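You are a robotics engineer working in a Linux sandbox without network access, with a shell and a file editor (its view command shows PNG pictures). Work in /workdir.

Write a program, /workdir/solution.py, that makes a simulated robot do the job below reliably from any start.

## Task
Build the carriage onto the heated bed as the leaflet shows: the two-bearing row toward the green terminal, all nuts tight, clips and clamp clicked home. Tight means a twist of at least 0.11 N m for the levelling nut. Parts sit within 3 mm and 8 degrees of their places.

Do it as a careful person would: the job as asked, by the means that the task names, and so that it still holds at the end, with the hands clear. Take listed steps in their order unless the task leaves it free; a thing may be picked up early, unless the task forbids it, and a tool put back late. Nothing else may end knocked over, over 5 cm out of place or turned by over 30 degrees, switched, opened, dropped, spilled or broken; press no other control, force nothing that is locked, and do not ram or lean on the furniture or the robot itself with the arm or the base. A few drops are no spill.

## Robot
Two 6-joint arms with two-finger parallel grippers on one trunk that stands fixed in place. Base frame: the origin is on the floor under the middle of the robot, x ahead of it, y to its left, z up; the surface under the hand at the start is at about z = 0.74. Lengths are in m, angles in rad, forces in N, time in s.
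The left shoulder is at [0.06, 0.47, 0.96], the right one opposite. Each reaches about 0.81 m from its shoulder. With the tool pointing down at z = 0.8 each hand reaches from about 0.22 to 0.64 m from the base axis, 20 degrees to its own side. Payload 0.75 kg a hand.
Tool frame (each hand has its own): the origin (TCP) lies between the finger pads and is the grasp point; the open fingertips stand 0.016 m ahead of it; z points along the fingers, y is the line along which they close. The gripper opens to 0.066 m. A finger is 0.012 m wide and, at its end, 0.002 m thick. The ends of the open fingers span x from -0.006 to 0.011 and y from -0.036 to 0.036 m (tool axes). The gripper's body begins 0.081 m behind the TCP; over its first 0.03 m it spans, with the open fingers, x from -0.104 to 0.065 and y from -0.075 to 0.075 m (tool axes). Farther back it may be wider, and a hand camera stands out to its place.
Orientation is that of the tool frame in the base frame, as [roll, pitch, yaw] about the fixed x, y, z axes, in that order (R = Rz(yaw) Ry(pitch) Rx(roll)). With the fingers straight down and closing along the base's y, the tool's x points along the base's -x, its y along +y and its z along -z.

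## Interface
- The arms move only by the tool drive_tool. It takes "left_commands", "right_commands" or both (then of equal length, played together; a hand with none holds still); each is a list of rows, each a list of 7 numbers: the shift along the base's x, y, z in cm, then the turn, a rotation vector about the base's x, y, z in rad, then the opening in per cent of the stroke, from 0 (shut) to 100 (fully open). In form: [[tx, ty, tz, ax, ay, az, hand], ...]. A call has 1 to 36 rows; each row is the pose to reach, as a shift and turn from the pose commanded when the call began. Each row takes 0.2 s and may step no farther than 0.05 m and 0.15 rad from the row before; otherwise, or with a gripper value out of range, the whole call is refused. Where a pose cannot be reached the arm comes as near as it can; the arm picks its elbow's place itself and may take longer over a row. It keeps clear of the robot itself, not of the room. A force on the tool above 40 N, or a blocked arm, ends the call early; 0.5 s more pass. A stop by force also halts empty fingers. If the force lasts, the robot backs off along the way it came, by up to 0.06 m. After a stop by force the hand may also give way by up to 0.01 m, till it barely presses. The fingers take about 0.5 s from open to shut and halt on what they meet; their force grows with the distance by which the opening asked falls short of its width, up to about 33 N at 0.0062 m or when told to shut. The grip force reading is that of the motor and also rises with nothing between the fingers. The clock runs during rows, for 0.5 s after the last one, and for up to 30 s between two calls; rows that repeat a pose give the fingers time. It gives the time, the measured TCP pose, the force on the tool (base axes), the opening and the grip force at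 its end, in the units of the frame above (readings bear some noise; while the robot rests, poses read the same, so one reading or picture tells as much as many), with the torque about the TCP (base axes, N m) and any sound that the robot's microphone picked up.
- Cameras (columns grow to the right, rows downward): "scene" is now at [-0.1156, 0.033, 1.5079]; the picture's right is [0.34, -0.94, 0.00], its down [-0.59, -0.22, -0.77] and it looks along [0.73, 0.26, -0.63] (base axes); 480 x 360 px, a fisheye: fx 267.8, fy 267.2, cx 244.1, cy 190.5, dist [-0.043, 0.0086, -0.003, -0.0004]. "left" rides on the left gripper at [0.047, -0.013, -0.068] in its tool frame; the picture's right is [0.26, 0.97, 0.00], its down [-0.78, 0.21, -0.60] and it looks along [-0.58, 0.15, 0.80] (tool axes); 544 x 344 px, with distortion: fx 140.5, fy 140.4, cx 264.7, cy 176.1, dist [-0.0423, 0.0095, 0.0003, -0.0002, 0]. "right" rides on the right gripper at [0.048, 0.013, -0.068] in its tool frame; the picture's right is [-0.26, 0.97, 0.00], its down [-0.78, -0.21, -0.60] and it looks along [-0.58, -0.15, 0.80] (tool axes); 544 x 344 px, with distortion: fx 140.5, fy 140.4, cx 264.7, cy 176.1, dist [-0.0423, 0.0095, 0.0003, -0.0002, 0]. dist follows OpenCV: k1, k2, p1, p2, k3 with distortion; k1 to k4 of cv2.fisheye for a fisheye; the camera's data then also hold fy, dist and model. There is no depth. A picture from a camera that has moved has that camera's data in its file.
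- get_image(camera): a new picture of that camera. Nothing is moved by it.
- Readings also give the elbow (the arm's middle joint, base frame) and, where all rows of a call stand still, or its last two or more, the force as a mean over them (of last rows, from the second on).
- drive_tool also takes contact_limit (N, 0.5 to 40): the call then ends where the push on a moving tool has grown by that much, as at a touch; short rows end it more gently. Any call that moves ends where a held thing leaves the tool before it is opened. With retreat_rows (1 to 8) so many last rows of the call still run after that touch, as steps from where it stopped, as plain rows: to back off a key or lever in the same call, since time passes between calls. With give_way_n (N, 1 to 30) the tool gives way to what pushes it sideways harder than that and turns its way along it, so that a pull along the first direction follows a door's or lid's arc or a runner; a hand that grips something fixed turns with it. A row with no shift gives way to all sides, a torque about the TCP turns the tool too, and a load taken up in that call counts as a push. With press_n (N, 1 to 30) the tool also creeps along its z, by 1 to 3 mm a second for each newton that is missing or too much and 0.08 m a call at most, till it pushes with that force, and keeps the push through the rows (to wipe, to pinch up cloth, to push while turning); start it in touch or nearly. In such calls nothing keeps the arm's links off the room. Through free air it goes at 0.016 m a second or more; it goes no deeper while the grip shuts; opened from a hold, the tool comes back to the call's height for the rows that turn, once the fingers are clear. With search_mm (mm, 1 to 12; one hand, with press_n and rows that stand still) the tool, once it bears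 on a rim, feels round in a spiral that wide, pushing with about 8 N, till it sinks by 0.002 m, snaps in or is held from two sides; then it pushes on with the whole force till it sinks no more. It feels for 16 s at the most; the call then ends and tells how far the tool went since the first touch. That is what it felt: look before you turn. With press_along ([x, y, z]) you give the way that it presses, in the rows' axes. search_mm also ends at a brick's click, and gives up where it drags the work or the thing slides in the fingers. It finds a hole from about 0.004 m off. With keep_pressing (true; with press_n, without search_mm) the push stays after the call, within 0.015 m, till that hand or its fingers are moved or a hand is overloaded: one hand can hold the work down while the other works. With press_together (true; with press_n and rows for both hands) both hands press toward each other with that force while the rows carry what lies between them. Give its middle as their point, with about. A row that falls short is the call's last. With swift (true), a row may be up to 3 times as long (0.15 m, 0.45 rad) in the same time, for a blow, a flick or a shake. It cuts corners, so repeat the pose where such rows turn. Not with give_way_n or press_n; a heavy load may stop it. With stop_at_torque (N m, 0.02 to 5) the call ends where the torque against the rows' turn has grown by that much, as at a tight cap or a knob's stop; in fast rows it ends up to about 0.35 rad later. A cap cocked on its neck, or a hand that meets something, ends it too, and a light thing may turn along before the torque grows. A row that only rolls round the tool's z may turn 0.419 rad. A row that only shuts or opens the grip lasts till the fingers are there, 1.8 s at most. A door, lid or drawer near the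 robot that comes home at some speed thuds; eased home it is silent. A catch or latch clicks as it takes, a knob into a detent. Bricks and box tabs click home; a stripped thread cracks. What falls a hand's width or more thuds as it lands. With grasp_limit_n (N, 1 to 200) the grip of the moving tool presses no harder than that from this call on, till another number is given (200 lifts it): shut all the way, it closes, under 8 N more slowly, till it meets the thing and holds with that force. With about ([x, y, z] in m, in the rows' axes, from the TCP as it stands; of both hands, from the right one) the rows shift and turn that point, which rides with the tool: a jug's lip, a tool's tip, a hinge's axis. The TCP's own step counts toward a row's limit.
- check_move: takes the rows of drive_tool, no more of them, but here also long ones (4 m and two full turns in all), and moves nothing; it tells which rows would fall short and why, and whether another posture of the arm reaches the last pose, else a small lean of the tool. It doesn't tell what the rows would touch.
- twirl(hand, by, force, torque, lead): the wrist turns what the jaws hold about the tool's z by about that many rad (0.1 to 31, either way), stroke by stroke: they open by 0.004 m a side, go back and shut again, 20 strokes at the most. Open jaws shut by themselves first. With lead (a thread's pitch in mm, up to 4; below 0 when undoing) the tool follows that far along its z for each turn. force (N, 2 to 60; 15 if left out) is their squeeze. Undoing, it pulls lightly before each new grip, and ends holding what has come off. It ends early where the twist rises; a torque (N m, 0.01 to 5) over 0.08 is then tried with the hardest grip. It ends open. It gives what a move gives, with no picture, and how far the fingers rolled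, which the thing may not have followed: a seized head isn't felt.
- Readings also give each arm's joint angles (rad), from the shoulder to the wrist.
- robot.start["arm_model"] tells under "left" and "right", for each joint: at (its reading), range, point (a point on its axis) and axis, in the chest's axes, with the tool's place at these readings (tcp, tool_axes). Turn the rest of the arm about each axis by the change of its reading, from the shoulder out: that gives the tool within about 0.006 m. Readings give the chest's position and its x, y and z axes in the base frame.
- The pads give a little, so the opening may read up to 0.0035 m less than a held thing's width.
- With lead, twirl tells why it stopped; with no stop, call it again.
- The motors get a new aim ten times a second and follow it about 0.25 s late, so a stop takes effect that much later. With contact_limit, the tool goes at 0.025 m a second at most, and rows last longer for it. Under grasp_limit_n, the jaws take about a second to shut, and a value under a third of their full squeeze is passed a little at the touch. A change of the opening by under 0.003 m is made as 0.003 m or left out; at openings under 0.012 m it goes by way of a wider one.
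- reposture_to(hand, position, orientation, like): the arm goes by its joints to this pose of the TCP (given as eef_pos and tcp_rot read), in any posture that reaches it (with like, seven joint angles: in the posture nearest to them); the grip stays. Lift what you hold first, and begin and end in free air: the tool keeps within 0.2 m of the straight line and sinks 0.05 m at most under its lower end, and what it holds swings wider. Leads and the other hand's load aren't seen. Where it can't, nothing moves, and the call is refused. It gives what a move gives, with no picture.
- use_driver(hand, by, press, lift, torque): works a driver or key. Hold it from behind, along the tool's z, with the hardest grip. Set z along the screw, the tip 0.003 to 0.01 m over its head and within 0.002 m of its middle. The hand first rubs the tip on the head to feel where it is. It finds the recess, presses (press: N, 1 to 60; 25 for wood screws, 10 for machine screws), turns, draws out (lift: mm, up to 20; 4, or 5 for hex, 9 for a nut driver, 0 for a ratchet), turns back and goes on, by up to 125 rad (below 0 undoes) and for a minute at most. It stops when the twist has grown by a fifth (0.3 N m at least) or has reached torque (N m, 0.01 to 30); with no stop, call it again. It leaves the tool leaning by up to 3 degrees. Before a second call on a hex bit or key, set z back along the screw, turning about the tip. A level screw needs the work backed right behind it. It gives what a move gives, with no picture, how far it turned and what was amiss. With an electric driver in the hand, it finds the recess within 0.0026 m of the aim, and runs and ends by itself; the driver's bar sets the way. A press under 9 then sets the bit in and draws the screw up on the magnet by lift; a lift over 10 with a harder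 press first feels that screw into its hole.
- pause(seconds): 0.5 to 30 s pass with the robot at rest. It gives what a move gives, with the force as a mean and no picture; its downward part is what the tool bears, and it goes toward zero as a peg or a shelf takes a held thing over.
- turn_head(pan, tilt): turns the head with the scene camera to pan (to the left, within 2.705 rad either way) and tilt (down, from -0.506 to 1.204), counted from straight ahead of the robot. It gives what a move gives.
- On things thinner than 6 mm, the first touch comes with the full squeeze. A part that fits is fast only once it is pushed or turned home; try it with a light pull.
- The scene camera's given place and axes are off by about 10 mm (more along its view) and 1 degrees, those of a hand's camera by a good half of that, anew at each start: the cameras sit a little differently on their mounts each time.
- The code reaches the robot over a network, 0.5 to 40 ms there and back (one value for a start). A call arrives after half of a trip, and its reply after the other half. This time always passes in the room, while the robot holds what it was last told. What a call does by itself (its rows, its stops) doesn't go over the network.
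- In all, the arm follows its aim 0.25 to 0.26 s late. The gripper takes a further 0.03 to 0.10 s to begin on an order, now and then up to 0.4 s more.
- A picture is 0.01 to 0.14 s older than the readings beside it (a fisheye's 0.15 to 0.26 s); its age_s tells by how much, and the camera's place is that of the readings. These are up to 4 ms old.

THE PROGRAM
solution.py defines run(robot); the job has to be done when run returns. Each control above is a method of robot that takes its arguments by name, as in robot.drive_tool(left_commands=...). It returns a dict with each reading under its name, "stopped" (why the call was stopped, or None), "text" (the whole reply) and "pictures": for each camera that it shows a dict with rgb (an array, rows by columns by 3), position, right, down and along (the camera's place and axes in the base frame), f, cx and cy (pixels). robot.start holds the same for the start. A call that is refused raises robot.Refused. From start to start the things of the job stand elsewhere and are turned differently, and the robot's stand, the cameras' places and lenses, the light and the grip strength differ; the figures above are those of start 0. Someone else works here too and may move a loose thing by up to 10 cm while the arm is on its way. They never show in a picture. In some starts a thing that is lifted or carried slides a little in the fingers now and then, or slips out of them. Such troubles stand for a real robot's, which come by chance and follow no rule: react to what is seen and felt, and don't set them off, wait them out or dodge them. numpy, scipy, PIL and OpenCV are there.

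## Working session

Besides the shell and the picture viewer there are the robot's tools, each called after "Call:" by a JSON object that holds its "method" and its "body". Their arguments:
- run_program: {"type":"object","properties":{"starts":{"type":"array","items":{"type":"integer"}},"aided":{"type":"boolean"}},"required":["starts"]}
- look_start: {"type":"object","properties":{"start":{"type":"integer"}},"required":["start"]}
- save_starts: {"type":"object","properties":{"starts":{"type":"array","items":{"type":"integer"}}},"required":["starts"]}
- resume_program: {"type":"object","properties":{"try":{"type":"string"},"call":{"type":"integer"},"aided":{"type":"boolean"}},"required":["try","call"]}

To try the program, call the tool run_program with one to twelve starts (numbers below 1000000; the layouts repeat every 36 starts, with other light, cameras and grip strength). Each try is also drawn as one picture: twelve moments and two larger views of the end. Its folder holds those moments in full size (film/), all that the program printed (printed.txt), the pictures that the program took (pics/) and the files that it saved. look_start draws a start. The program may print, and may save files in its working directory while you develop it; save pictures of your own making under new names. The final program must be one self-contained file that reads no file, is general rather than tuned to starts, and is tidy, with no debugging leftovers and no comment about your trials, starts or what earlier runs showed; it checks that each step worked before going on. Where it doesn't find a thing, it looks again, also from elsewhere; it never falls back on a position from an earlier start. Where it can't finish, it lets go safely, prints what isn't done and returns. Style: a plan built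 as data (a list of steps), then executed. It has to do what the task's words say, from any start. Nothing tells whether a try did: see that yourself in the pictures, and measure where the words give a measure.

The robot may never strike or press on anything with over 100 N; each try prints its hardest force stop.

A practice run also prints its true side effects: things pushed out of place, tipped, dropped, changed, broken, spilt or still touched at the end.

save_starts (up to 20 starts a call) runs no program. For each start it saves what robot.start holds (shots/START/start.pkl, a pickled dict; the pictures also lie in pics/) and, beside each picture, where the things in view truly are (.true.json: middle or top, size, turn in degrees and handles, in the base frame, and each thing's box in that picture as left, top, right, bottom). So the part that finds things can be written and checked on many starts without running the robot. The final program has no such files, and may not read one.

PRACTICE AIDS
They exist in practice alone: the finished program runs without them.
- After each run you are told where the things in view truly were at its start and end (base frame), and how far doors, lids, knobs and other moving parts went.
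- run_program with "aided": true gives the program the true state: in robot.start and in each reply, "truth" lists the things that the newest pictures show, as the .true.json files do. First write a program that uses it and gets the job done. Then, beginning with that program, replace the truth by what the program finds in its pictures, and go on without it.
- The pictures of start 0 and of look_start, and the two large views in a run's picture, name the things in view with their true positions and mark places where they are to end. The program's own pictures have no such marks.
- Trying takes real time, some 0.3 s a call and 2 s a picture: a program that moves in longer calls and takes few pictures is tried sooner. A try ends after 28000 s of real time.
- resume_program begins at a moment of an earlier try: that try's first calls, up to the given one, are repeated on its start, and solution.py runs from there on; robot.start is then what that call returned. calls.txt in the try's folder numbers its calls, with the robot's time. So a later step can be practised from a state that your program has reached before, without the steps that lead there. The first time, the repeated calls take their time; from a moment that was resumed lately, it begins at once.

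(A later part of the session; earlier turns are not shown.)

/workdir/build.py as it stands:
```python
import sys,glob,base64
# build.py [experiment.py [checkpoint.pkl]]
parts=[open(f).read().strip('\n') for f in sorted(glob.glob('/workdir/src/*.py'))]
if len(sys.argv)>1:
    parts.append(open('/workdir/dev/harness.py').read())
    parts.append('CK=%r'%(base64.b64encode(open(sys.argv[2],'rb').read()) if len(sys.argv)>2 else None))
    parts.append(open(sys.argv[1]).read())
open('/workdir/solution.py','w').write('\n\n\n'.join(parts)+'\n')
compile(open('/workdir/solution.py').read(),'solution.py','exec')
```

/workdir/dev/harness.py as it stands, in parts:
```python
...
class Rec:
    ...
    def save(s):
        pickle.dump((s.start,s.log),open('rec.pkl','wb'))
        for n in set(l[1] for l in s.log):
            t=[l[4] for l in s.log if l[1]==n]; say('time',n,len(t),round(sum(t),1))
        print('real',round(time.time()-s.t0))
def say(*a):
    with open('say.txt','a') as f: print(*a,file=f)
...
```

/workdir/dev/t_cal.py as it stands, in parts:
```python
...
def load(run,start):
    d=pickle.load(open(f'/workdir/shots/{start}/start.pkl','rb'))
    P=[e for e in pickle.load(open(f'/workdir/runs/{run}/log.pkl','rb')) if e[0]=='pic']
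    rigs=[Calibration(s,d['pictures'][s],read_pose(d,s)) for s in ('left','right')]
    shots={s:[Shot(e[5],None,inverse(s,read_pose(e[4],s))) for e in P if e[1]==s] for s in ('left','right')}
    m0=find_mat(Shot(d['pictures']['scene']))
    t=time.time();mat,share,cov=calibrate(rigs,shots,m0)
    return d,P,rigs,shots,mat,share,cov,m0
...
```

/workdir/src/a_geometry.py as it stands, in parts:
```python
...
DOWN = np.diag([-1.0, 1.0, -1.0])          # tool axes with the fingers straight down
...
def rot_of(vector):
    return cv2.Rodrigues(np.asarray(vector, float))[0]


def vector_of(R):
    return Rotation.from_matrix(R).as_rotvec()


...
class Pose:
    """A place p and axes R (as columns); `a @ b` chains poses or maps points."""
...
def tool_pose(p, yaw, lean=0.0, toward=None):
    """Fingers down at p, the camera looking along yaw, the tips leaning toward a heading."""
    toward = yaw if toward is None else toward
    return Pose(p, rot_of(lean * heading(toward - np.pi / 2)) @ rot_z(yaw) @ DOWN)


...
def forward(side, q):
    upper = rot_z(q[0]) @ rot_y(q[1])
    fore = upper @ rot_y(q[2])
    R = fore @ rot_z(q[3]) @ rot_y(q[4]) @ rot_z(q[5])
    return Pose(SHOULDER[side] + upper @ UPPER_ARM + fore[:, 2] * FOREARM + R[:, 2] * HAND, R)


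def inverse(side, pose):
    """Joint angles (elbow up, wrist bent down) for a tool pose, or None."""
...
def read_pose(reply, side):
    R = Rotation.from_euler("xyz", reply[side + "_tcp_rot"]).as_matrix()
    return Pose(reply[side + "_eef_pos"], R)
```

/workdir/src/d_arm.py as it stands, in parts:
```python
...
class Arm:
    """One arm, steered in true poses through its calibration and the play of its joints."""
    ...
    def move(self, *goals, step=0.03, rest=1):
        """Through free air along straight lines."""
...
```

```bash
cd /workdir; cat runs/011_start0/say.txt | sed 's/  */ /g'
```

```text
start [0. 0. 0. 0. 0. 0.] [ 7.1 -16.1 27.9 -4. -11.9 3.3] [ -7.1 16.1 -27.9 4. 11.9 -3.3]
j1 [0. 5. 0. 0. 0. 0.] [ 6.7 -15.1 26.7 -3.6 -16.7 2.7] [ -6.7 20.1 -26.7 3.6 16.7 -2.7]
j1 [ 0. 10. 0. 0. 0. 0.] [ 6.9 -4.9 24.6 -6.9 -6.2 7.1] [ -6.9 14.9 -24.6 6.9 6.2 -7.1]
j1 [ 0. 15. 0. 0. 0. 0.] [ 6.7 -4.3 26.6 -6.5 -13.7 6.7] [ -6.7 19.3 -26.6 6.5 13.7 -6.7]
j1 [ 0. 20. 0. 0. 0. 0.] [ 6.3 -0.3 25.6 -7.1 -14.6 6.7] [ -6.3 20.3 -25.6 7.1 14.6 -6.7]
j1 [ 0. 15. 0. 0. 0. 0.] [ 6.2 0.1 25.3 -6.9 -11.8 6.5] [ -6.2 14.9 -25.3 6.9 11.8 -6.5]
j1 [ 0. 10. 0. 0. 0. 0.] [ 6.4 1.5 20.9 -7.3 -3.9 4.9] [ -6.4 8.5 -20.9 7.3 3.9 -4.9]
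j1 [0. 5. 0. 0. 0. 0.] [ 6.3 0.6 22.3 -7.4 -4.3 4.8] [ -6.3 4.4 -22.3 7.4 4.3 -4.8]
j1 [0. 0. 0. 0. 0. 0.] [ 6.3 1. 21.2 -7.4 -3.7 4.7] [ -6.3 -1. -21.2 7.4 3.7 -4.7]
j1 [ 0. -5. 0. 0. 0. 0.] [ 5.7 -0.8 24.8 -5.2 -18.2 4.3] [ -5.7 -4.2 -24.8 5.2 18.2 -4.3]
j1 [ 0. -10. 0. 0. 0. 0.] [ 5.5 0.1 22.1 -4. -8.8 2.8] [ -5.5 -10.1 -22.1 4. 8.8 -2.8]
j1 [ 0. -15. 0. 0. 0. 0.] [ 6.2 -0.7 20.7 -6. -3. 4.1] [ -6.2 -14.3 -20.7 6. 3. -4.1]
j1 [ 0. -20. 0. 0. 0. 0.] [ 5.5 -3.8 20.4 -4.8 -5.3 3.1] [ -5.5 -16.2 -20.4 4.8 5.3 -3.1]
j1 [ 0. -25. 0. 0. 0. 0.] [ 4.9 -11.9 18.7 -3.9 -4.1 2.1] [ -4.9 -13.1 -18.7 3.9 4.1 -2.1]
j1 [ 0. -30. 0. 0. 0. 0.] [ 4.9 -19.4 18.5 -4.8 -9.2 2.3] [ -4.9 -10.6 -18.5 4.8 9.2 -2.3]
j1 [ 0. -25. 0. 0. 0. 0.] [ 5. -20.2 19.3 -4.8 -9.1 2.3] [ -5. -4.8 -19.3 4.8 9.1 -2.3]
j1 [ 0. -20. 0. 0. 0. 0.] [ 5.1 -19.8 18.9 -4.5 -17. 2.4] [ -5.1 -0.2 -18.9 4.5 17. -2.4]
j1 [ 0. -15. 0. 0. 0. 0.] [ 4.8 -20.3 19.9 -5.3 -6. 3.4] [ -4.8 5.3 -19.9 5.3 6. -3.4]
j1 [ 0. -10. 0. 0. 0. 0.] [ 5. -20.7 20.2 -6.4 -10.9 3.9] [ -5. 10.7 -20.2 6.4 10.9 -3.9]
j1 [ 0. -5. 0. 0. 0. 0.] [ 4.8 -20.3 19.9 -6.4 -10.9 3.7] [ -4.8 15.3 -19.9 6.4 10.9 -3.7]
j1 [0. 0. 0. 0. 0. 0.] [ 4.8 -15.5 19. -4.2 -6.4 1.1] [ -4.8 15.5 -19. 4.2 6.4 -1.1]
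j1 [0. 5. 0. 0. 0. 0.] [ 5.1 -15.3 21.5 -4.8 -16.3 1.5] [ -5.1 20.3 -21.5 4.8 16.3 -1.5]
j1 [ 0. 10. 0. 0. 0. 0.] [ 4.6 -7.4 21.1 -7. -13.5 4.8] [ -4.6 17.4 -21.1 7. 13.5 -4.8]
j2 [ 0. 10. 4. 0. 0. 0.] [ 4.7 -5.2 19.4 -5.2 -8.5 5.3] [ -4.7 15.2 -15.4 5.2 8.5 -5.3]
j2 [ 0. 10. 8. 0. 0. 0.] [ 4.6 -6. 31.2 -5.2 -19.5 5.2] [ -4.6 16. -23.2 5.2 19.5 -5.2]
j2 [ 0. 10. 12. 0. 0. 0.] [ 4.2 -5.6 32.4 -1.8 -15.6 3.7] [ -4.2 15.6 -20.4 1.8 15.6 -3.7]
j2 [ 0. 10. 16. 0. 0. 0.] [ 5. -5.4 32.3 -5.9 -9.9 4.9] [ -5. 15.4 -16.3 5.9 9.9 -4.9]
j2 [ 0. 10. 12. 0. 0. 0.] [ 4.9 -3.9 30.7 -5.8 -6.9 4.9] [ -4.9 13.9 -18.7 5.8 6.9 -4.9]
j2 [ 0. 10. 8. 0. 0. 0.] [ 4.2 -3.7 29.1 -4.7 -0.6 3.9] [ -4.2 13.7 -21.1 4.7 0.6 -3.9]
j2 [ 0. 10. 4. 0. 0. 0.] [ 4.2 -3.4 29.3 -3.5 -5.5 3.4] [ -4.2 13.4 -25.3 3.5 5.5 -3.4]
j2 [ 0. 10. 0. 0. 0. 0.] [ 4.1 -3.8 25.6 -3. -17. 3. ] [ -4.1 13.8 -25.6 3. 17. -3. ]
j2 [ 0. 10. -4. 0. 0. 0.] [ 4.5 -3.4 25.1 -4.7 -8.9 4. ] [ -4.5 13.4 -29.1 4.7 8.9 -4. ]
j2 [ 0. 10. -8. 0. 0. 0.] [ 3.9 -1.5 17.1 -4. -15.7 3.1] [ -3.9 11.5 -25.1 4. 15.7 -3.1]
j2 [ 0. 10. -12. 0. 0. 0.] [ 3.7 -1.7 16.4 -3.9 -11.9 2.9] [ -3.7 11.7 -28.4 3.9 11.9 -2.9]
j2 [ 0. 10. -16. 0. 0. 0.] [ 4. -2.4 14.3 -3.9 -9. 3.1] [ -4. 12.4 -30.3 3.9 9. -3.1]
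j2 [ 0. 10. -20. 0. 0. 0.] [ 3.9 -3.2 8.9 -3.2 -14.4 3.8] [ -3.9 13.2 -28.9 3.2 14.4 -3.8]
j2 [ 0. 10. -24. 0. 0. 0.] [ 3.7 -2.7 3. -3.2 -9. 3.6] [ -3.7 12.7 -27. 3.2 9. -3.6]
j2 [ 0. 10. -20. 0. 0. 0.] [ 3.4 -1.4 -0.2 -3.4 -10. 3.3] [ -3.4 11.4 -19.8 3.4 10. -3.3]
j2 [ 0. 10. -16. 0. 0. 0.] [ 3.4 -1.6 1. -3.4 -11. 3.4] [ -3.4 11.6 -17. 3.4 11. -3.4]
j2 [ 0. 10. -12. 0. 0. 0.] [ 4.3 -2.9 12.6 -4.8 -19.7 4.8] [ -4.3 12.9 -24.6 4.8 19.7 -4.8]
j2 [ 0. 10. -8. 0. 0. 0.] [ 3.4 -2.1 12.8 -3.2 -19.5 3.3] [ -3.4 12.1 -20.8 3.2 19.5 -3.3]
j2 [ 0. 10. -4. 0. 0. 0.] [ 3.6 -2. 14.1 -1.8 -13. 2.1] [ -3.6 12. -18.1 1.8 13. -2.1]
j2 [ 0. 10. 0. 0. 0. 0.] [ 3.4 -2.7 21.8 -7.6 -15.5 1.8] [ -3.4 12.7 -21.8 7.6 15.5 -1.8]
j2 [ 0. 10. 4. 0. 0. 0.] [ 3.8 -3.4 26. -7.2 -11.9 2.2] [ -3.8 13.4 -22. 7.2 11.9 -2.2]
j2 [ 0. 10. 8. 0. 0. 0.] [ 3.4 -2.8 25.9 -5.8 -13.9 1.3] [ -3.4 12.8 -17.9 5.8 13.9 -1.3]
j0 [ 3. 10. 8. 0. 0. 0.] [ 3.9 -2. 25. -7.2 -12.2 2.3] [ -0.9 12. -17. 7.2 12.2 -2.3]
j0 [ 6. 10. 8. 0. 0. 0.] [ 3.9 -1.9 25.1 -7.2 -12.4 2.3] [ 2.1 11.9 -17.1 7.2 12.4 -2.3]
j0 [ 9. 10. 8. 0. 0. 0.] [ 6.3 -2.1 25. -7.2 -12.2 2.6] [ 2.7 12.1 -17. 7.2 12.2 -2.6]
j0 [12. 10. 8. 0. 0. 0.] [ 9.9 -2.1 26.1 -7.1 -13.3 3.3] [ 2.1 12.1 -18.1 7.1 13.3 -3.3]
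j0 [ 9. 10. 8. 0. 0. 0.] [ 9.9 -2.5 27.2 -7.1 -14. 3.3] [ -0.9 12.5 -19.2 7.1 14. -3.3]
j0 [ 6. 10. 8. 0. 0. 0.] [ 9.4 -1.4 25.5 -5.6 -12. 2.2] [ -3.4 11.4 -17.5 5.6 12. -2.2]
j0 [ 3. 10. 8. 0. 0. 0.] [ 9.4 -1.7 26.5 -5.6 -12.7 2.2] [ -6.4 11.7 -18.5 5.6 12.7 -2.2]
j0 [ 0. 10. 8. 0. 0. 0.] [ 6.5 -1.6 26.7 -5.5 -13. 3.3] [ -6.5 11.6 -18.7 5.5 13. -3.3]
j0 [-3. 10. 8. 0. 0. 0.] [ 4.6 -1.6 25.8 -7. -10.7 2.9] [ -7.6 11.6 -17.8 7. 10.7 -2.9]
j0 [-6. 10. 8. 0. 0. 0.] [ 1.4 -1.4 26.7 -7. -11.7 2.7] [ -7.4 11.4 -18.7 7. 11.7 -2.7]
j0 [-9. 10. 8. 0. 0. 0.] [ -1.9 -1.7 27.2 -5.4 -10.6 3.9] [ -7.1 11.7 -19.2 5.4 10.6 -3.9]
j0 [-12. 10. 8. 0. 0. 0.] [-4.5 -0.8 26.3 -7.5 -9.8 5. ] [ -7.5 10.8 -18.3 7.5 9.8 -5. ]
j0 [-15. 10. 8. 0. 0. 0.] [-9. -1.7 27.2 -6.1 -9.9 3. ] [ -6. 11.7 -19.2 6.1 9.9 -3. ]
j0 [-18. 10. 8. 0. 0. 0.] [-10.9 -1.8 27.4 -6.8 -9.2 3.4] [ -7.1 11.8 -19.4 6.8 9.2 -3.4]
j0 [-15. 10. 8. 0. 0. 0.] [-11. -1.9 28. -6.8 -9.7 3.2] [ -4. 11.9 -20. 6.8 9.7 -3.2]
j0 [-12. 10. 8. 0. 0. 0.] [-11. -1.4 27.1 -6.7 -7.9 3.2] [ -1. 11.4 -19.1 6.7 7.9 -3.2]
j0 [-9. 10. 8. 0. 0. 0.] [-11. -1.4 27.1 -6.7 -7.9 3.2] [ 2. 11.4 -19.1 6.7 7.9 -3.2]
j0 [-6. 10. 8. 0. 0. 0.] [-9.3 -0.8 26.6 -6.6 -8. 4.9] [ 3.3 10.8 -18.6 6.6 8. -4.9]
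j0 [-3. 10. 8. 0. 0. 0.] [-5.5 -1.1 27. -6.4 -5.2 5.7] [ 2.5 11.1 -19. 6.4 5.2 -5.7]
j0 [ 0. 10. 8. 0. 0. 0.] [ -3.3 -0.4 25.8 -6.2 -12.6 6.7] [ 3.3 10.4 -17.8 6.2 12.6 -6.7]
j0 [ 3. 10. 8. 0. 0. 0.] [ -0.3 -0.5 26.4 -5.3 -11. 6.4] [ 3.3 10.5 -18.4 5.3 11. -6.4]
j0 [ 6. 10. 8. 0. 0. 0.] [ 2.8 0.5 24.5 -5.9 -8. 6.7] [ 3.2 9.5 -16.5 5.9 8. -6.7]
j4 [ 6. 10. 8. 0. 4. 0.] [ 3.8 -1.2 27.7 -5.9 -9.4 7.7] [ 2.2 11.2 -19.7 5.9 13.4 -7.7]
j4 [ 6. 10. 8. 0. 8. 0.] [ 3.6 0.1 30.7 -4.9 -8.9 5.3] [ 2.4 9.9 -22.7 4.9 16.9 -5.3]
j4 [ 6. 10. 8. 0. 12. 0.] [ 3.7 0.2 30.1 -4.2 1.5 5.4] [ 2.3 9.8 -22.1 4.2 10.5 -5.4]
j4 [ 6. 10. 8. 0. 16. 0.] [ 3.9 0.5 29.6 -4.2 1.8 5.5] [ 2.1 9.5 -21.6 4.2 14.2 -5.5]
j4 [ 6. 10. 8. 0. 12. 0.] [ 4. 0.9 29.2 -4.2 1.8 5.6] [ 2. 9.1 -21.2 4.2 10.2 -5.6]
j4 [ 6. 10. 8. 0. 8. 0.] [ 4.1 0.6 29.7 -4.2 1.5 5.8] [ 1.9 9.4 -21.7 4.2 6.5 -5.8]
j4 [ 6. 10. 8. 0. 4. 0.] [ 4.8 0.7 30.2 -5.1 -1.1 4.8] [ 1.2 9.3 -22.2 5.1 5.1 -4.8]
j4 [ 6. 10. 8. 0. 0. 0.] [ 4.9 -0.6 30.6 -4.4 -11.6 4.4] [ 1.1 10.6 -22.6 4.4 11.6 -4.4]
j4 [ 6. 10. 8. 0. -4. 0.] [ 4.9 -0.1 29.6 -4.5 -13.9 4.4] [ 1.1 10.1 -21.6 4.5 9.9 -4.4]
j4 [ 6. 10. 8. 0. -8. 0.] [ 4.9 -0.6 30.5 -4.5 -14.4 4.4] [ 1.1 10.6 -22.5 4.5 6.4 -4.4]
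j4 [ 6. 10. 8. 0. -12. 0.] [ 4.9 0.8 28.9 -3.9 -26.9 4.1] [ 1.1 9.2 -20.9 3.9 14.9 -4.1]
j4 [ 6. 10. 8. 0. -16. 0.] [ 5.5 0.2 29.6 -5.2 -24.1 5.1] [ 0.5 9.8 -21.6 5.2 8.1 -5.1]
j4 [ 6. 10. 8. 0. -20. 0.] [ 4.7 -0.6 30.6 -3. -25.2 3.6] [ 1.3 10.6 -22.6 3. 5.2 -3.6]
j4 [ 6. 10. 8. 0. -24. 0.] [ 5.2 -1. 31.1 -4. -38. 4.4] [ 0.8 11. -23.1 4. 14. -4.4]
j4 [ 6. 10. 8. 0. -20. 0.] [ 5.4 0. 30.2 -4.2 -33.1 5.7] [ 0.6 10. -22.2 4.2 13.1 -5.7]
j4 [ 6. 10. 8. 0. -16. 0.] [ 5.4 0. 30.2 -4.2 -33.1 5.7] [ 0.6 10. -22.2 4.2 17.1 -5.7]
j4 [ 6. 10. 8. 0. -12. 0.] [ 5.1 0.7 29.4 -3.8 -25.9 4.2] [ 0.9 9.3 -21.4 3.8 13.9 -4.2]
j4 [ 6. 10. 8. 0. -8. 0.] [ 5.4 0.7 28.7 -5. -20.9 5.1] [ 0.6 9.3 -20.7 5. 12.9 -5.1]
j4 [ 6. 10. 8. 0. -4. 0.] [ 5.1 1.5 28. -3.9 -16.1 4.4] [ 0.9 8.5 -20. 3.9 12.1 -4.4]
j4 [ 6. 10. 8. 0. 0. 0.] [ 5.3 1.2 28.5 -3.9 -16.3 4.6] [ 0.7 8.8 -20.5 3.9 16.3 -4.6]
j4 [ 6. 10. 8. 0. 4. 0.] [ 5.6 0.9 29.5 -4.5 -14.8 5.1] [ 0.4 9.1 -21.5 4.5 18.8 -5.1]
j4 [ 6. 10. 8. 0. 8. 0.] [ 5.6 -0.5 31.1 -4.3 -12.2 5.1] [ 0.4 10.5 -23.1 4.3 20.2 -5.1]
pause [ 6. 10. 8. 0. 8. 0.] [ 5.6 0.1 30.3 -4.2 -9.2 3.1] [ 0.4 9.9 -22.3 4.2 17.2 -3.1]
pause [ 6. 10. 8. 0. 8. 0.] [ 6.2 1.3 29. -3.9 -4.8 4.6] [ -0.2 8.7 -21. 3.9 12.8 -4.6]
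pause [ 6. 10. 8. 0. 8. 0.] [ 6.2 1.3 29. -3.9 -4.8 4.6] [ -0.2 8.7 -21. 3.9 12.8 -4.6]
pause [ 6. 10. 8. 0. 8. 0.] [ 6.3 1. 29.4 -3.9 -5. 4.8] [ -0.3 9. -21.4 3.9 13. -4.8]
pause [ 6. 10. 8. 0. 8. 0.] [ 6.3 1. 29.4 -3.9 -5. 4.8] [ -0.3 9. -21.4 3.9 13. -4.8]
pause [ 6. 10. 8. 0. 8. 0.] [ 6.5 0.8 29.9 -3.9 -5.2 4.9] [ -0.5 9.2 -21.9 3.9 13.2 -4.9]
pause [ 6. 10. 8. 0. 8. 0.] [ 6.6 0.6 30.3 -3.9 -5.4 5.1] [ -0.6 9.4 -22.3 3.9 13.4 -5.1]
pause [ 6. 10. 8. 0. 8. 0.] [ 6.9 0.6 30.3 -3.9 -5.4 5.3] [ -0.9 9.4 -22.3 3.9 13.4 -5.3]
time drive_tool 91 79.2
time pause 8 12.1
```

```bash
cd /workdir && cat > dev/e6.py <<'EOF'
def run(robot):
    robot=Rec(robot)
    try:
        L=Arm(robot,'left')
        L.move(tool_pose((0.45,0.12,0.88),0));L.move(tool_pose((0.48,0.47,0.87),0));L.move(tool_pose((0.48,0.47,0.85),0))
        p0=read_pose(L.reply,'left');q0=np.array(L.reply['left_joint angles'])
        def do(tag,row,n=1):
            r=robot.drive_tool(left_commands=[row+[100]]*n);p=read_pose(r,'left')
            say(tag,((p.p-p0.p)*1000).round(1),(vector_of(p.R@p0.R.T)*1000).round(0),((np.array(r['left_joint angles'])-q0)*1000).round(0)[[0,1,3,4,5,6]],r['clock'])
        for k in range(5): do('zero',[0]*6)
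        for k in range(10): do('x+.5',[0.05,0,0,0,0,0])
        for k in range(10): do('x+.5 n3',[0.05,0,0,0,0,0],3)
        for k in range(10): do('z-1',[0,0,-0.1,0,0,0])
        for k in range(10): do('y+.5',[0,0.05,0,0,0,0])
        for k in range(10): do('ry+2',[0,0,0,0,0.002,0])
        for k in range(5): do('zero',[0]*6)
    finally: robot.save()
EOF
python3 build.py dev/e6.py
```

```text
(no output)
```

Call:
{"method": "resume_program", "body": {"try": "011_start0", "call": 0, "aided": true}}

```text
refused: call: 1 to 99 in that try
```

```bash
cd /workdir && cat runs/012_start0/say.txt | sed 's/  */ /g'
```

```text
cat: runs/012_start0/say.txt: No such file or directory
```

Call:
{"method": "resume_program", "body": {"try": "011_start0", "call": 1, "aided": true}}

```text
start 0: the program crashed; ended at 2 s after 0 calls; force stops 0; side effects: none; picture: runs/012_start0/film.png
truly, at the start (base frame, m): heated bed middle [0.537, -0.011, 0.76], turned -91.0 degrees; carriage plate middle [0.498, 0.256, 0.762], turned -101.0 degrees; silicone spacer middle [0.322, 0.106, 0.749], turned -26.0 degrees; silicone spacer middle [0.396, 0.081, 0.749], turned -180.0 degrees; silicone spacer middle [0.394, -0.044, 0.749], turned 157.0 degrees; silicone spacer middle [0.362, 0.29, 0.749], turned 53.0 degrees; linear bearing middle [0.404, -0.196, 0.752], turned -158.0 degrees; linear bearing middle [0.441, -0.181, 0.752], turned -158.0 degrees; linear bearing middle [0.478, -0.165, 0.752], turned -158.0 degrees; levelling nut middle [0.31, -0.091, 0.748], turned -40.0 degrees; levelling nut middle [0.318, -0.247, 0.748], turned 1.0 degrees; levelling nut middle [0.595, -0.193, 0.748], turned 178.0 degrees; levelling nut middle [0.654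, -0.222, 0.748], turned -15.0 degrees; bearing clip middle [0.359, 0.166, 0.747], turned 5.0 degrees; bearing clip middle [0.495, -0.269, 0.747], turned -59.0 degrees; bearing clip middle [0.555, -0.25, 0.747], turned -18.0 degrees
truly, at the end (base frame, m): heated bed middle [0.537, -0.011, 0.76], turned -91.0 degrees; carriage plate middle [0.498, 0.256, 0.762], turned -101.0 degrees; silicone spacer middle [0.322, 0.106, 0.749], turned -26.0 degrees; silicone spacer middle [0.396, 0.081, 0.749], turned -180.0 degrees; silicone spacer middle [0.394, -0.044, 0.749], turned 157.0 degrees; silicone spacer middle [0.362, 0.29, 0.749], turned 53.0 degrees; linear bearing middle [0.404, -0.196, 0.752], turned -158.0 degrees; linear bearing middle [0.441, -0.181, 0.752], turned -158.0 degrees; linear bearing middle [0.478, -0.165, 0.752], turned -158.0 degrees; levelling nut middle [0.31, -0.091, 0.748], turned -40.0 degrees; levelling nut middle [0.318, -0.247, 0.748], turned 1.0 degrees; levelling nut middle [0.595, -0.193, 0.748], turned 178.0 degrees; levelling nut middle [0.654, -0.222, 0.748], turned -15.0 degrees; bearing clip middle [0.359, 0.166, 0.747], turned 5.0 degrees; bearing clip middle [0.495, -0.269, 0.747], turned -59.0 degrees; bearing clip middle [0.555, -0.25, 0.747], turned -18.0 degrees
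real 0
Traceback (most recent call last):
  File "solution.py", line 569, in run
    L=Arm(robot,'left')
  File "solution.py", line 406, in __init__
    self.rig = Calibration(side, robot.start["pictures"][side], read_pose(robot.start, side))
                                 ~~~~~~~~~~~~~~~~~~~~~~~^^^^^^
KeyError: 'left'
```

```bash
cd /workdir && cat runs/012_start0/say.txt | sed 's/  */ /g'
```

```text
cat: runs/012_start0/say.txt: No such file or directory
```

```bash
cd /workdir && sed -i "s/L=Arm(robot,'left')/arms,ex=restore(robot);L=arms['left']/; s/L.move(tool_pose((0.45,0.12,0.88),0));//" dev/e6.py && python3 build.py dev/e6.py runs/008_start7/ck_cal.pkl
```

```text
(no output)
```

Call:
{"method": "resume_program", "body": {"try": "008_start7", "call": 52}}

```text
start 7: the program ran to its end; ended at 129 s after 62 calls; force stops 0; side effects: none; picture: runs/013_start7/film.png
truly, at the start (base frame, m): heated bed middle [0.495, 0.035, 0.76], turned -94.0 degrees; carriage plate middle [0.561, 0.244, 0.762], turned -98.0 degrees; silicone spacer middle [0.388, 0.313, 0.749], turned -128.0 degrees; silicone spacer middle [0.318, 0.138, 0.749], turned 21.0 degrees; silicone spacer middle [0.301, 0.31, 0.749], turned 38.0 degrees; silicone spacer middle [0.341, 0.082, 0.749], turned -81.0 degrees; linear bearing middle [0.386, -0.221, 0.752], turned 174.0 degrees; linear bearing middle [0.426, -0.225, 0.752], turned 174.0 degrees; linear bearing middle [0.466, -0.229, 0.752], turned 174.0 degrees; levelling nut middle [0.34, 0.013, 0.748], turned -51.0 degrees; levelling nut middle [0.725, -0.262, 0.748], turned -75.0 degrees; levelling nut middle [0.624, -0.155, 0.748], turned -1.0 degrees; levelling nut middle [0.53, -0.191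, 0.748], turned -147.0 degrees; bearing clip middle [0.406, 0.269, 0.747], turned -79.0 degrees; bearing clip middle [0.378, -0.103, 0.747], turned -34.0 degrees; bearing clip middle [0.323, -0.066, 0.747], turned -104.0 degrees
truly, at the end (base frame, m): heated bed middle [0.495, 0.035, 0.76], turned -94.0 degrees; carriage plate middle [0.561, 0.244, 0.762], turned -98.0 degrees; silicone spacer middle [0.388, 0.313, 0.749], turned -128.0 degrees; silicone spacer middle [0.318, 0.138, 0.749], turned 21.0 degrees; silicone spacer middle [0.301, 0.31, 0.749], turned 38.0 degrees; silicone spacer middle [0.341, 0.082, 0.749], turned -81.0 degrees; linear bearing middle [0.386, -0.221, 0.752], turned 174.0 degrees; linear bearing middle [0.426, -0.225, 0.752], turned 174.0 degrees; levelling nut middle [0.34, 0.013, 0.748], turned -51.0 degrees; levelling nut middle [0.725, -0.262, 0.748], turned -75.0 degrees; levelling nut middle [0.624, -0.155, 0.748], turned -1.0 degrees; levelling nut middle [0.53, -0.191, 0.748], turned -147.0 degrees; bearing clip middle [0.406, 0.269, 0.747], turned -79.0 degrees; bearing clip middle [0.378, -0.103, 0.747], turned -34.0 degrees; bearing clip middle [0.323, -0.066, 0.747], turned -104.0 degrees; belt clamp middle [0.358, 0.211, 0.746], turned 63.0 degrees
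real 57
```

```bash
cd /workdir && cat runs/013_start7/say.txt | sed 's/  */ /g'
```

```text
zero [0.2 0.1 0.1] [0. 0. 0.] [0. 0. 0. 0. 0. 0.] 82.2
zero [0.3 0.1 0.2] [ 0. -2. -0.] [ 0. 0. -2. 0. 0. 2.] 82.9
zero [0.5 0.2 0.2] [ 0. -2. -0.] [ 0. 1. -2. 0. 0. 2.] 83.6
zero [0.6 0.2 0.2] [ 0. -2. -0.] [ 0. 1. -2. 0. 0. 2.] 84.3
zero [0.8 0.3 0.2] [ 0. -2. -0.] [ 0. 1. -2. 0. 0. 2.] 85.0
x+.5 [ 1.6 0.4 -0.1] [ 0. -3. -0.] [ 0. 3. -5. 0. 0. 2.] 85.8
x+.5 [ 1.7 0.5 -0.2] [ 0. -3. -0.] [ 0. 3. -7. 0. 0. 2.] 86.5
x+.5 [ 3.4 0.4 -0.3] [ 0. -5. 0.] [ 0. 7. -12. 0. 0. 2.] 87.2
x+.5 [ 3.8 0.4 -0.5] [ 0. -5. 0.] [ 0. 8. -14. 0. 0. 2.] 87.9
x+.5 [ 3.8 0.5 -0.4] [ 0. -5. 0.] [ 0. 8. -14. 0. 0. 2.] 88.6
x+.5 [ 4.2 0.5 -0.7] [ 0. -5. 0.] [ 0. 12. -16. 0. 2. 2.] 89.3
x+.5 [ 4.8 0.6 -1. ] [ 0. -3. -0.] [ 0. 14. -17. 0. 2. 2.] 90.1
x+.5 [ 6.1 0.4 -0.9] [ 0. -3. -0.] [ 0. 15. -24. 0. 5. 2.] 90.8
x+.5 [ 6.2 0.4 -1. ] [ 0. -3. 2.] [ 0. 17. -24. 0. 5. 2.] 91.5
x+.5 [ 7.3 0.8 -1.5] [ 0. -3. 2.] [ 0. 21. -30. 0. 5. 2.] 92.2
x+.5 n3 [ 7.5 0.9 -1.4] [ 0. -3. 2.] [ -2. 21. -30. 0. 5. 2.] 93.3
x+.5 n3 [ 7.7 0.9 -1.4] [ 0. -5. 2.] [ -2. 21. -30. 0. 5. 2.] 94.5
x+.5 n3 [ 8. 0.8 -0.8] [ 0. -3. 2.] [ -2. 21. -33. -2. 9. 2.] 95.6
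x+.5 n3 [ 9.1 0.8 -0.5] [ 0. -3. 2.] [ -2. 24. -38. -2. 11. 2.] 96.7
x+.5 n3 [ 9.4 0.8 -0.8] [ 0. -3. 2.] [ -2. 26. -40. -2. 11. 2.] 97.8
x+.5 n3 [ 9.8 1. -0.8] [ 0. -3. 2.] [ -2. 26. -40. -2. 11. 2.] 98.9
x+.5 n3 [10.1 1. -1.1] [ 0. -3. 2.] [ -2. 28. -42. -2. 11. 2.] 100.0
x+.5 n3 [10.3 1. -1.1] [ 0. -3. 2.] [ -2. 29. -45. -2. 14. 2.] 101.2
x+.5 n3 [11.5 0.9 -1.2] [ 0. -3. 2.] [ -2. 33. -51. -2. 14. 2.] 102.3
x+.5 n3 [11.7 0.9 -1.1] [ 0. -5. 2.] [ -2. 33. -51. -2. 14. 2.] 103.4
z-1 [11.9 0.9 -1.7] [ 0. -3. 3.] [ -2. 35. -52. -2. 14. 2.] 104.1
z-1 [12. 1.1 -2.6] [ 0. -1. 3.] [ -2. 38. -52. -2. 14. 2.] 104.8
z-1 [12.5 1.1 -3.7] [ 0. -1. 3.] [ -2. 40. -52. -2. 12. 2.] 105.5
z-1 [13.2 1.3 -3.6] [ 0. -5. 4.] [ -2. 40. -52. -2. 9. 2.] 106.3
z-1 [13.8 1. -3.6] [ 0. -9. 3.] [ -2. 40. -54. -2. 5. 2.] 107.0
z-1 [13.8 1.1 -5.6] [ 0. -7. 3.] [ -2. 45. -54. -2. 4. 2.] 107.7
z-1 [14.2 1.1 -6.1] [ 0. -9. 3.] [ -2. 45. -54. -2. 0. 2.] 108.4
z-1 [14.9 1.1 -6.4] [ 0. -10. 3.] [ -2. 47. -54. -2. -3. 2.] 109.1
z-1 [14.9 1.3 -7.1] [ 0. -10. 3.] [ -2. 49. -54. -2. -3. 2.] 109.8
z-1 [15. 1.2 -8.6] [ 0. -10. 3.] [ -2. 52. -54. -2. -7. 2.] 110.6
y+.5 [15. 1.2 -8.7] [ 0. -10. 3.] [ -2. 52. -54. -2. -7. 2.] 111.3
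y+.5 [15. 1.3 -8.8] [ 0. -10. 3.] [ -2. 52. -52. -2. -7. 2.] 112.0
y+.5 [14.9 1.3 -8.9] [ 0. -9. 3.] [ -2. 52. -52. -2. -7. 2.] 112.7
y+.5 [14.8 2. -8.9] [ 0. -8. 5.] [ -3. 52. -52. -2. -7. 2.] 113.4
y+.5 [14.9 2.8 -8.9] [ 0. -8. 7.] [ -5. 52. -52. -2. -7. 2.] 114.2
y+.5 [14.9 2.8 -9. ] [ 0. -8. 7.] [ -5. 52. -52. -2. -7. 2.] 114.9
y+.5 [14.8 3.6 -9.1] [ 0. -8. 9.] [ -7. 52. -52. -2. -9. 2.] 115.6
y+.5 [14.8 4.1 -9.1] [ 0. -8. 9.] [ -8. 52. -52. -2. -9. 0.] 116.3
y+.5 [14.8 4.5 -9. ] [ 0. -8. 9.] [-10. 52. -52. -2. -9. 0.] 117.0
y+.5 [15. 5.3 -9.3] [ 0. -8. 9.] [-12. 52. -52. -2. -9. -2.] 117.8
ry+2 [14.9 5.3 -9.4] [ 0. -8. 9.] [-12. 52. -52. -2. -9. -2.] 118.5
ry+2 [14.9 5.4 -9.4] [ 0. -8. 9.] [-12. 54. -52. -2. -9. -2.] 119.2
ry+2 [14.9 5.4 -9.5] [ 0. -8. 9.] [-12. 54. -52. -2. -9. -2.] 119.9
ry+2 [14.9 5.5 -9.5] [ 0. -8. 9.] [-12. 54. -52. -2. -9. -2.] 120.6
ry+2 [13.2 5.5 -9.5] [ 0. -1. 9.] [-12. 54. -52. -2. 0. -2.] 121.3
ry+2 [13.2 5.6 -9.5] [ 0. -1. 9.] [-12. 54. -52. -2. 0. -2.] 122.1
ry+2 [13.3 5.6 -9.5] [ 0. -1. 9.] [-12. 54. -54. -2. 0. -2.] 122.8
ry+2 [13.3 5.7 -9.5] [ 0. -1. 9.] [-12. 54. -54. -2. 0. -2.] 123.5
ry+2 [ 11.9 5.7 -10.8] [ 2. 13. 9.] [-12. 59. -58. -2. 11. -2.] 124.2
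ry+2 [ 12. 5.7 -10.7] [ 2. 13. 9.] [-12. 59. -58. -2. 12. -2.] 124.9
zero [ 12.1 5.7 -10.7] [ 2. 13. 9.] [-12. 59. -58. -2. 12. -2.] 125.7
zero [ 12.3 5.8 -10.7] [ 2. 13. 9.] [-12. 59. -58. -2. 12. -2.] 126.4
zero [ 12.4 5.8 -10.6] [ 2. 13. 9.] [-12. 59. -59. -2. 12. -2.] 127.1
zero [ 12.3 5.7 -10.8] [ 2. 13. 9.] [-12. 59. -59. -2. 12. -2.] 127.8
zero [ 12.4 5.7 -10.7] [ 2. 11. 9.] [-12. 59. -59. -2. 12. -2.] 128.5
time drive_tool 62 57.4
```

```bash
cd /workdir/dev && cat > t_q.py <<'EOF'
from m import *
for run in ('011_start0',):
    start,log=pickle.load(open(f'/workdir/runs/{run}/rec.pkl','rb'))
    cmd=read_pose(start,'left')
    for n,name,kw,r,t in log:
        if name=='drive_tool':
            row=np.array(kw['left_commands'][-1]);cmd=Pose(cmd.p+row[:3]/100,rot_of(row[3:6])@cmd.R)
        a=read_pose(r,'left');q=inverse('left',a);qa=inverse('left',cmd)
        if 3<n<26 or 69<n<92: print(n,(vector_of(cmd.R@DOWN.T)*1000).round(1),(vector_of(a.R@DOWN.T)*1000).round(1),((a.p-cmd.p)*1000).round(1),((qa-q)*1000).round(0))
print(r['text'])
EOF
python3 t_q.py | sed 's/  */ /g'
```

```text
4 [ 9.9 10.2 -10.8] [ 0.6 5. -5.6] [0.1 3.7 3. ] [ -7. 20. -27. 4. 17. -3.]
5 [ 13.2 13.9 -10.8] [10.7 21. -8.7] [-1.7 4.7 0.9] [ -7. 15. -25. 7. 6. -7.]
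6 [ 16.6 17.6 -10.8] [ 7.7 17. -8.7] [-0.7 3.7 2.6] [ -7. 19. -27. 6. 14. -7.]
7 [ 19.9 21.3 -10.8] [ 8.7 19. -8.7] [-0.4 3.1 3.5] [ -6. 20. -26. 7. 15. -7.]
8 [ 16.6 17.6 -10.8] [10.7 21. -8.7] [-1.3 3.8 0.7] [ -6. 15. -25. 7. 12. -6.]
9 [ 13.2 13.9 -10.8] [13.7 25. -6.8] [-2. 4.5 -1.4] [ -6. 8. -21. 7. 4. -5.]
10 [ 9.9 10.2 -10.8] [13.7 25. -6.8] [-2.7 5. -3.9] [ -6. 4. -22. 7. 4. -5.]
11 [ 6.5 6.5 -10.8] [13.7 25. -6.8] [-3. 5.3 -6.4] [ -6. -1. -21. 7. 4. -5.]
12 [ 3.2 2.8 -10.7] [ 6.6 14. -7.6] [-1.8 4.3 -9.2] [ -6. -4. -25. 5. 18. -4.]
13 [ -0.2 -1. -10.7] [12.7 19. -6.7] [ -3. 5.6 -11.5] [ -6. -10. -22. 4. 9. -3.]
14 [ -3.5 -4.7 -10.7] [13.7 23. -6.7] [ -3.9 6.4 -13.3] [ -6. -14. -21. 6. 3. -4.]
15 [ -6.9 -8.4 -10.7] [10.7 18. -6.7] [ -3.7 6. -14.3] [ -6. -16. -20. 5. 5. -3.]
16 [-10.2 -12.1 -10.7] [ 5.6 11. -6.6] [ -3.3 5.5 -12.2] [ -5. -13. -19. 4. 4. -2.]
17 [-13.6 -15.8 -10.7] [-3.6 2. -6.6] [ -2.3 4.4 -10.9] [ -5. -11. -19. 5. 9. -2.]
18 [-10.2 -12.1 -10.7] [-3.6 2. -6.6] [-2.1 4.2 -8. ] [ -5. -5. -19. 5. 9. -2.]
19 [ -6.9 -8.4 -10.7] [-8.6 -4. -6.6] [-0.4 2.8 -5.5] [ -5. -0. -19. 5. 17. -2.]
20 [ -3.5 -4.7 -10.7] [-1.6 5. -7.6] [-2. 3.9 -2.8] [ -5. 5. -20. 5. 6. -3.]
21 [ -0.2 -1. -10.7] [-5.6 2. -7.6] [-1. 2.8 -0.1] [ -5. 11. -20. 6. 11. -4.]
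22 [ 3.2 2.8 -10.7] [-5.6 2. -7.6] [-0.6 2.3 2.4] [ -5. 15. -20. 6. 11. -4.]
23 [ 6.5 6.5 -10.8] [ 1.6 7. -5.6] [-0.8 3.1 2.8] [ -5. 16. -19. 4. 6. -1.]
24 [ 9.9 10.2 -10.8] [-3.6 2. -5.6] [0.5 1.9 4.6] [ -5. 20. -22. 5. 16. -1.]
25 [ 13.2 13.9 -10.8] [ 1.6 11. -8.6] [-0.4 1.9 3.2] [ -5. 17. -21. 7. 14. -5.]
70 [21.2 22.9 -4.8] [ 13.7 22.9 -12.7] [-3. -0.4 0.3] [ 2. 11. -20. 6. 13. -8.]
71 [23.9 25.8 -4.8] [ 17.7 25.9 -10.8] [-3.2 -0. -1.2] [ 2. 10. -23. 5. 17. -5.]
72 [26.5 28.8 -4.8] [ 24.8 32.9 -11. ] [-3.9 0.8 -1. ] [ 2. 10. -22. 4. 10. -5.]
73 [29.2 31.8 -4.8] [ 24.8 32.9 -11. ] [-3.2 0.3 -1.1] [ 2. 10. -22. 4. 14. -5.]
74 [26.5 28.8 -4.8] [ 24.8 32.9 -11. ] [-3.7 0.8 -1.1] [ 2. 9. -21. 4. 10. -6.]
75 [23.9 25.8 -4.8] [ 24.8 32.9 -11. ] [-4.3 1.5 -1.1] [ 2. 9. -22. 4. 6. -6.]
76 [21.2 22.9 -4.8] [22.7 31.9 -9. ] [-4.5 1.9 -1.3] [ 1. 9. -22. 5. 5. -5.]
77 [18.5 19.9 -4.8] [15.7 22.9 -8.8] [-3.4 1.1 -0.8] [ 1. 11. -23. 4. 12. -4.]
78 [15.9 16.9 -4.8] [13.7 20.9 -8.7] [-3.5 1.2 -0.7] [ 1. 10. -22. 5. 10. -4.]
79 [13.2 13.9 -4.8] [13.7 20.9 -8.7] [-4.1 1.8 -0.7] [ 1. 11. -23. 5. 6. -4.]
80 [10.5 10.9 -4.8] [ 5.6 11. -8.6] [-2.5 0.5 -1. ] [ 1. 9. -21. 4. 15. -4.]
81 [ 7.8 8. -4.8] [ 6.7 14. -8.6] [-3.6 1.6 -0.9] [ 1. 10. -22. 5. 8. -5.]
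82 [ 5.2 5. -4.8] [ 7.6 12. -8.6] [-4.2 2.1 -0.8] [ 1. 11. -23. 3. 5. -4.]
83 [ 2.5 2. -4.8] [-1.6 3. -8.6] [-2.9 1.1 -0.7] [ 1. 11. -23. 4. 14. -4.]
84 [ 5.2 5. -4.8] [ 1.6 7. -9.6] [-2.9 1.1 -1. ] [ 1. 10. -22. 4. 13. -6.]
85 [ 7.8 8. -4.8] [ 1.6 7. -9.6] [-2.3 0.6 -1. ] [ 1. 10. -22. 4. 17. -6.]
86 [10.5 10.9 -4.8] [ 6.6 12. -8.6] [-2.7 0.8 -1.1] [ 1. 9. -21. 4. 14. -4.]
87 [13.2 13.9 -4.8] [ 8.7 16. -8.7] [-2.7 0.8 -0.9] [ 1. 9. -21. 5. 13. -5.]
88 [15.9 16.9 -4.8] [12.7 18.9 -8.7] [-2.8 0.9 -1.1] [ 1. 9. -20. 4. 12. -4.]
89 [18.5 19.9 -4.8] [12.7 18.9 -8.7] [-2.2 0.4 -1.2] [ 1. 9. -20. 4. 16. -5.]
90 [21.2 22.9 -4.8] [13.7 20.9 -8.7] [-2. 0.3 -1.3] [ 0. 9. -21. 5. 19. -5.]
91 [23.9 25.8 -4.8] [15.7 22.9 -8.8] [-2. 0.4 -1. ] [ 0. 11. -23. 4. 20. -5.]
clock: 80.5
left_eef_pos: [0.4448, 0.123, 0.838]
left_tcp_rot: [3.121, -0.028, 3.134]
left_ft_force: [-0.4, -0.6, -0.4]
left_mean force: [-0.11, -0.06, -0.2]
left_ft_torque: [0.0, -0.06, 0.04]
left_width: 0.0659
left_grasp_force: 0.0
left_joint angles: [0.733, 0.73, 0.0, 1.203, 0.003, 1.244, 0.723]
left_elbow: [0.2418, 0.3061, 1.144]
right_eef_pos: [0.331, -0.2558, 1.0773]
right_tcp_rot: [-3.133, -0.017, -3.138]
right_ft_force: [1.0, -0.2, 0.7]
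right_mean force: [-0.15, 0.13, -0.15]
right_ft_torque: [-0.01, 0.01, -0.02]
right_width: 0.0659
right_grasp_force: 0.0
right_joint angles: [0.667, -0.033, 0.0, 1.553, 0.003, 1.641, 0.663]
right_elbow: [0.0992, -0.439, 1.262]
chest position: [-0.0001, 0.0001, 0.9603]
chest axes: [[1.0, 0.0, 0.0], [0.0, 1.0, 0.0], [0.0, 0.0, 1.0]]
head pan, tilt: [0.347, 0.684]
```

```bash
cd /workdir/dev && cat > t_q.py <<'EOF'
from m import *
def jac(side,q):
    p=forward(side,q);J=np.zeros((6,6))
    for j in range(6):
        d=forward(side,q+1e-6*np.eye(6)[j]);J[:,j]=np.r_[d.p-p.p,vector_of(d.R@p.R.T)]/1e-6
    return J
for run in ('011_start0','011_start7'):
    start,log=pickle.load(open(f'/workdir/runs/{run}/rec.pkl','rb'))
    cmd=read_pose(start,'left');D=[]
    for n,name,kw,r,t in log:
        if name=='drive_tool':
            row=np.array(kw['left_commands'][-1]);cmd=Pose(cmd.p+row[:3]/100,rot_of(row[3:6])@cmd.R)
        a=read_pose(r,'left');q=inverse('left',a);qa=inverse('left',cmd)
        tau=jac('left',q).T@np.r_[r['left_ft_force'],r['left_ft_torque']]
        D.append(np.r_[(qa-q)*1000,tau])
        if run=='011_start0' and (3<n<26 or 27<n<40 or 69<n<80): print(n,D[-1][:6].round(0),tau.round(2))
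    D=np.array(D[3:])
    for j in range(6):
        c=np.polyfit(D[:,6+j],D[:,j],1);print(run,j,c,np.std(D[:,j]),np.std(D[:,j]-np.polyval(c,D[:,6+j])),D[:,6+j].min(),D[:,6+j].max())
EOF
python3 t_q.py | sed 's/  */ /g'
```

```text
4 [ -7. 20. -27. 4. 17. -3.] [ 0.2 -0.37 0.97 -0.03 1.03 -0.07]
5 [ -7. 15. -25. 7. 6. -7.] [-0.45 0.94 3.42 -0.16 2.37 -0.04]
6 [ -7. 19. -27. 6. 14. -7.] [ 0.42 0.38 1.77 0.19 1.32 -0.03]
7 [ -6. 20. -26. 7. 15. -7.] [-0.39 -0.88 0.73 -0.1 1.08 0.03]
8 [ -6. 15. -25. 7. 12. -6.] [0.56 0.14 1.26 0.31 0.91 0.09]
9 [ -6. 8. -21. 7. 4. -5.] [0.02 0.19 1.33 0.02 1.06 0.07]
10 [ -6. 4. -22. 7. 4. -5.] [-0.05 2.03 2.84 -0.01 1.38 0.06]
11 [ -6. -1. -21. 7. 4. -5.] [0.27 1.77 2.11 0.19 0.91 0.08]
12 [ -6. -4. -25. 5. 18. -4.] [ 0.29 -0.32 -2.71 0.11 -2.07 0.06]
13 [ -6. -10. -22. 4. 9. -3.] [-0.14 1.9 0.8 -0.05 -0.25 0.05]
14 [ -6. -14. -21. 6. 3. -4.] [ 0.2 1.87 0.58 0.08 -0.33 0.05]
15 [ -6. -16. -20. 5. 5. -3.] [ 0.08 2.3 0.71 0.11 -0.5 0.09]
16 [ -5. -13. -19. 4. 4. -2.] [-0.25 0.78 -0.95 -0.03 -1.1 0.06]
17 [ -5. -11. -19. 5. 9. -2.] [ 0.24 0.72 -1.67 0.16 -1.66 0.05]
18 [ -5. -5. -19. 5. 9. -2.] [-0.2 0.32 -1.43 -0.04 -1.3 0.06]
19 [ -5. -0. -19. 5. 17. -2.] [-0.37 -0.21 -2.61 -0.11 -2.03 0.05]
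20 [ -5. 5. -20. 5. 6. -3.] [0.31 0.38 1.13 0.08 0.7 0.02]
21 [ -5. 11. -20. 6. 11. -4.] [-0.02 -0.1 0.21 0.04 0.3 0.08]
22 [ -5. 15. -20. 6. 11. -4.] [-0.02 -0.68 -0.27 0.05 0.13 0.03]
23 [ -5. 16. -19. 4. 6. -1.] [0.07 0.3 2.16 0.05 1.63 0.08]
24 [ -5. 20. -22. 5. 16. -1.] [ 0.36 -1.44 -0.98 0.15 -0.11 0.06]
25 [ -5. 17. -21. 7. 14. -5.] [ 0.03 -0.21 0.98 0.03 0.87 -0.06]
28 [ -4. 16. -20. 2. 16. -4.] [ 0.55 -1.27 -1.59 0.2 -0.7 0.05]
29 [ -5. 15. -16. 6. 10. -5.] [ 0.62 -0.95 -0.26 0.27 0.14 -0. ]
30 [ -5. 14. -19. 6. 7. -5.] [0.12 0.56 2.23 0.09 1.58 0.05]
31 [ -4. 14. -21. 5. 1. -4.] [-0.01 0.7 3.19 0.08 2.29 0.09]
32 [ -4. 13. -25. 4. 6. -3.] [-0.03 0.77 2.69 -0.02 1.94 0.05]
33 [ -4. 14. -26. 3. 17. -3.] [ 0.08 -0.17 -0.45 0.08 -0.25 0.06]
34 [ -4. 13. -29. 5. 9. -4.] [0.2 1.23 3.08 0.14 1.96 0.06]
35 [ -4. 12. -25. 4. 16. -3.] [ 0.87 -0.82 -0.99 0.36 -0.4 0.03]
36 [ -4. 12. -28. 4. 12. -3.] [-0.18 1.29 3.03 -0.01 1.9 0.03]
37 [ -4. 12. -30. 4. 9. -3.] [0.45 1.22 3.01 0.25 1.91 0.07]
38 [ -4. 13. -29. 3. 14. -4.] [0.53 0.12 0.58 0.21 0.5 0.01]
39 [ -4. 13. -27. 3. 9. -4.] [0.11 1.24 3.13 0.16 2.01 0.09]
70 [ 2. 11. -20. 6. 13. -8.] [-0.29 0.14 0.21 -0.03 0.04 0.05]
71 [ 2. 10. -23. 5. 17. -5.] [-0.29 -0.3 -0.65 -0.07 -0.45 0.06]
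72 [ 2. 10. -22. 4. 10. -5.] [-0.54 0.8 1.92 -0.13 1.19 0.08]
73 [ 2. 10. -22. 4. 14. -5.] [-0.16 -0.56 -0.77 -0.01 -0.31 0.07]
74 [ 2. 9. -21. 4. 10. -6.] [0.15 0.73 1.39 0.09 0.8 0.07]
75 [ 2. 9. -22. 4. 6. -6.] [-0.23 0.23 1.23 0.05 0.87 0.09]
76 [ 1. 9. -22. 5. 5. -5.] [-0.14 0.5 1.53 -0.09 1.11 0.05]
77 [ 1. 11. -23. 4. 12. -4.] [-0.08 0.38 0.37 -0.02 0.17 -0.05]
78 [ 1. 10. -22. 5. 10. -4.] [-0.05 0.25 1.18 -0.05 0.85 -0.06]
79 [ 1. 11. -23. 5. 6. -4.] [-0.37 1.05 2.77 -0.14 1.78 -0.05]
011_start0 0 [-4.4141 -2.4676] 3.307254225362611 3.0140012265504073 -0.7225290569382857 0.8718393467281741
011_start0 1 [-4.1192 9.5743] 6.645348788382244 5.701289457718738 -1.438979506832472 2.295559953167292
011_start0 2 [ -0.8393 -20.9845] 2.9573422336472532 2.697575926431531 -2.7137722732926686 3.422266836950727
011_start0 3 [0.6037 5.1047] 1.3907960484946196 1.388722049313351 -0.2622920836774971 0.36373296162746444
011_start0 4 [-2.5423 11.8781] 4.156698813215979 3.395959734629469 -2.074756379056479 2.3739784567658035
011_start0 5 [ 3.5912 -4.1338] 1.3926635398435587 1.3797346986902224 -0.11867879847896866 0.09024896866758365
011_start7 0 [-4.4491 -0.9159] 3.175721098112784 2.923112744292225 -0.6399988350204058 0.7168413830137627
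011_start7 1 [-4.5353 12.6904] 6.950592855754376 5.959205775168134 -1.6001121610636433 1.7900278131189606
011_start7 2 [ -0.8984 -25.7438] 3.0219933364396443 2.7607619780414847 -2.2951569444165747 3.384980149019585
011_start7 3 [-0.6255 5.6912] 1.8792693875041908 1.8778033528382492 -0.23951888383423542 0.29906675691292794
011_start7 4 [-2.6118 14.1504] 4.235899971819801 3.5344035924579904 -1.5714701005387268 2.295193226832538
011_start7 5 [-8.1358 -2.0745] 2.0763877285202037 2.0159230340835177 -0.1302320349427461 0.13059453915240063
```

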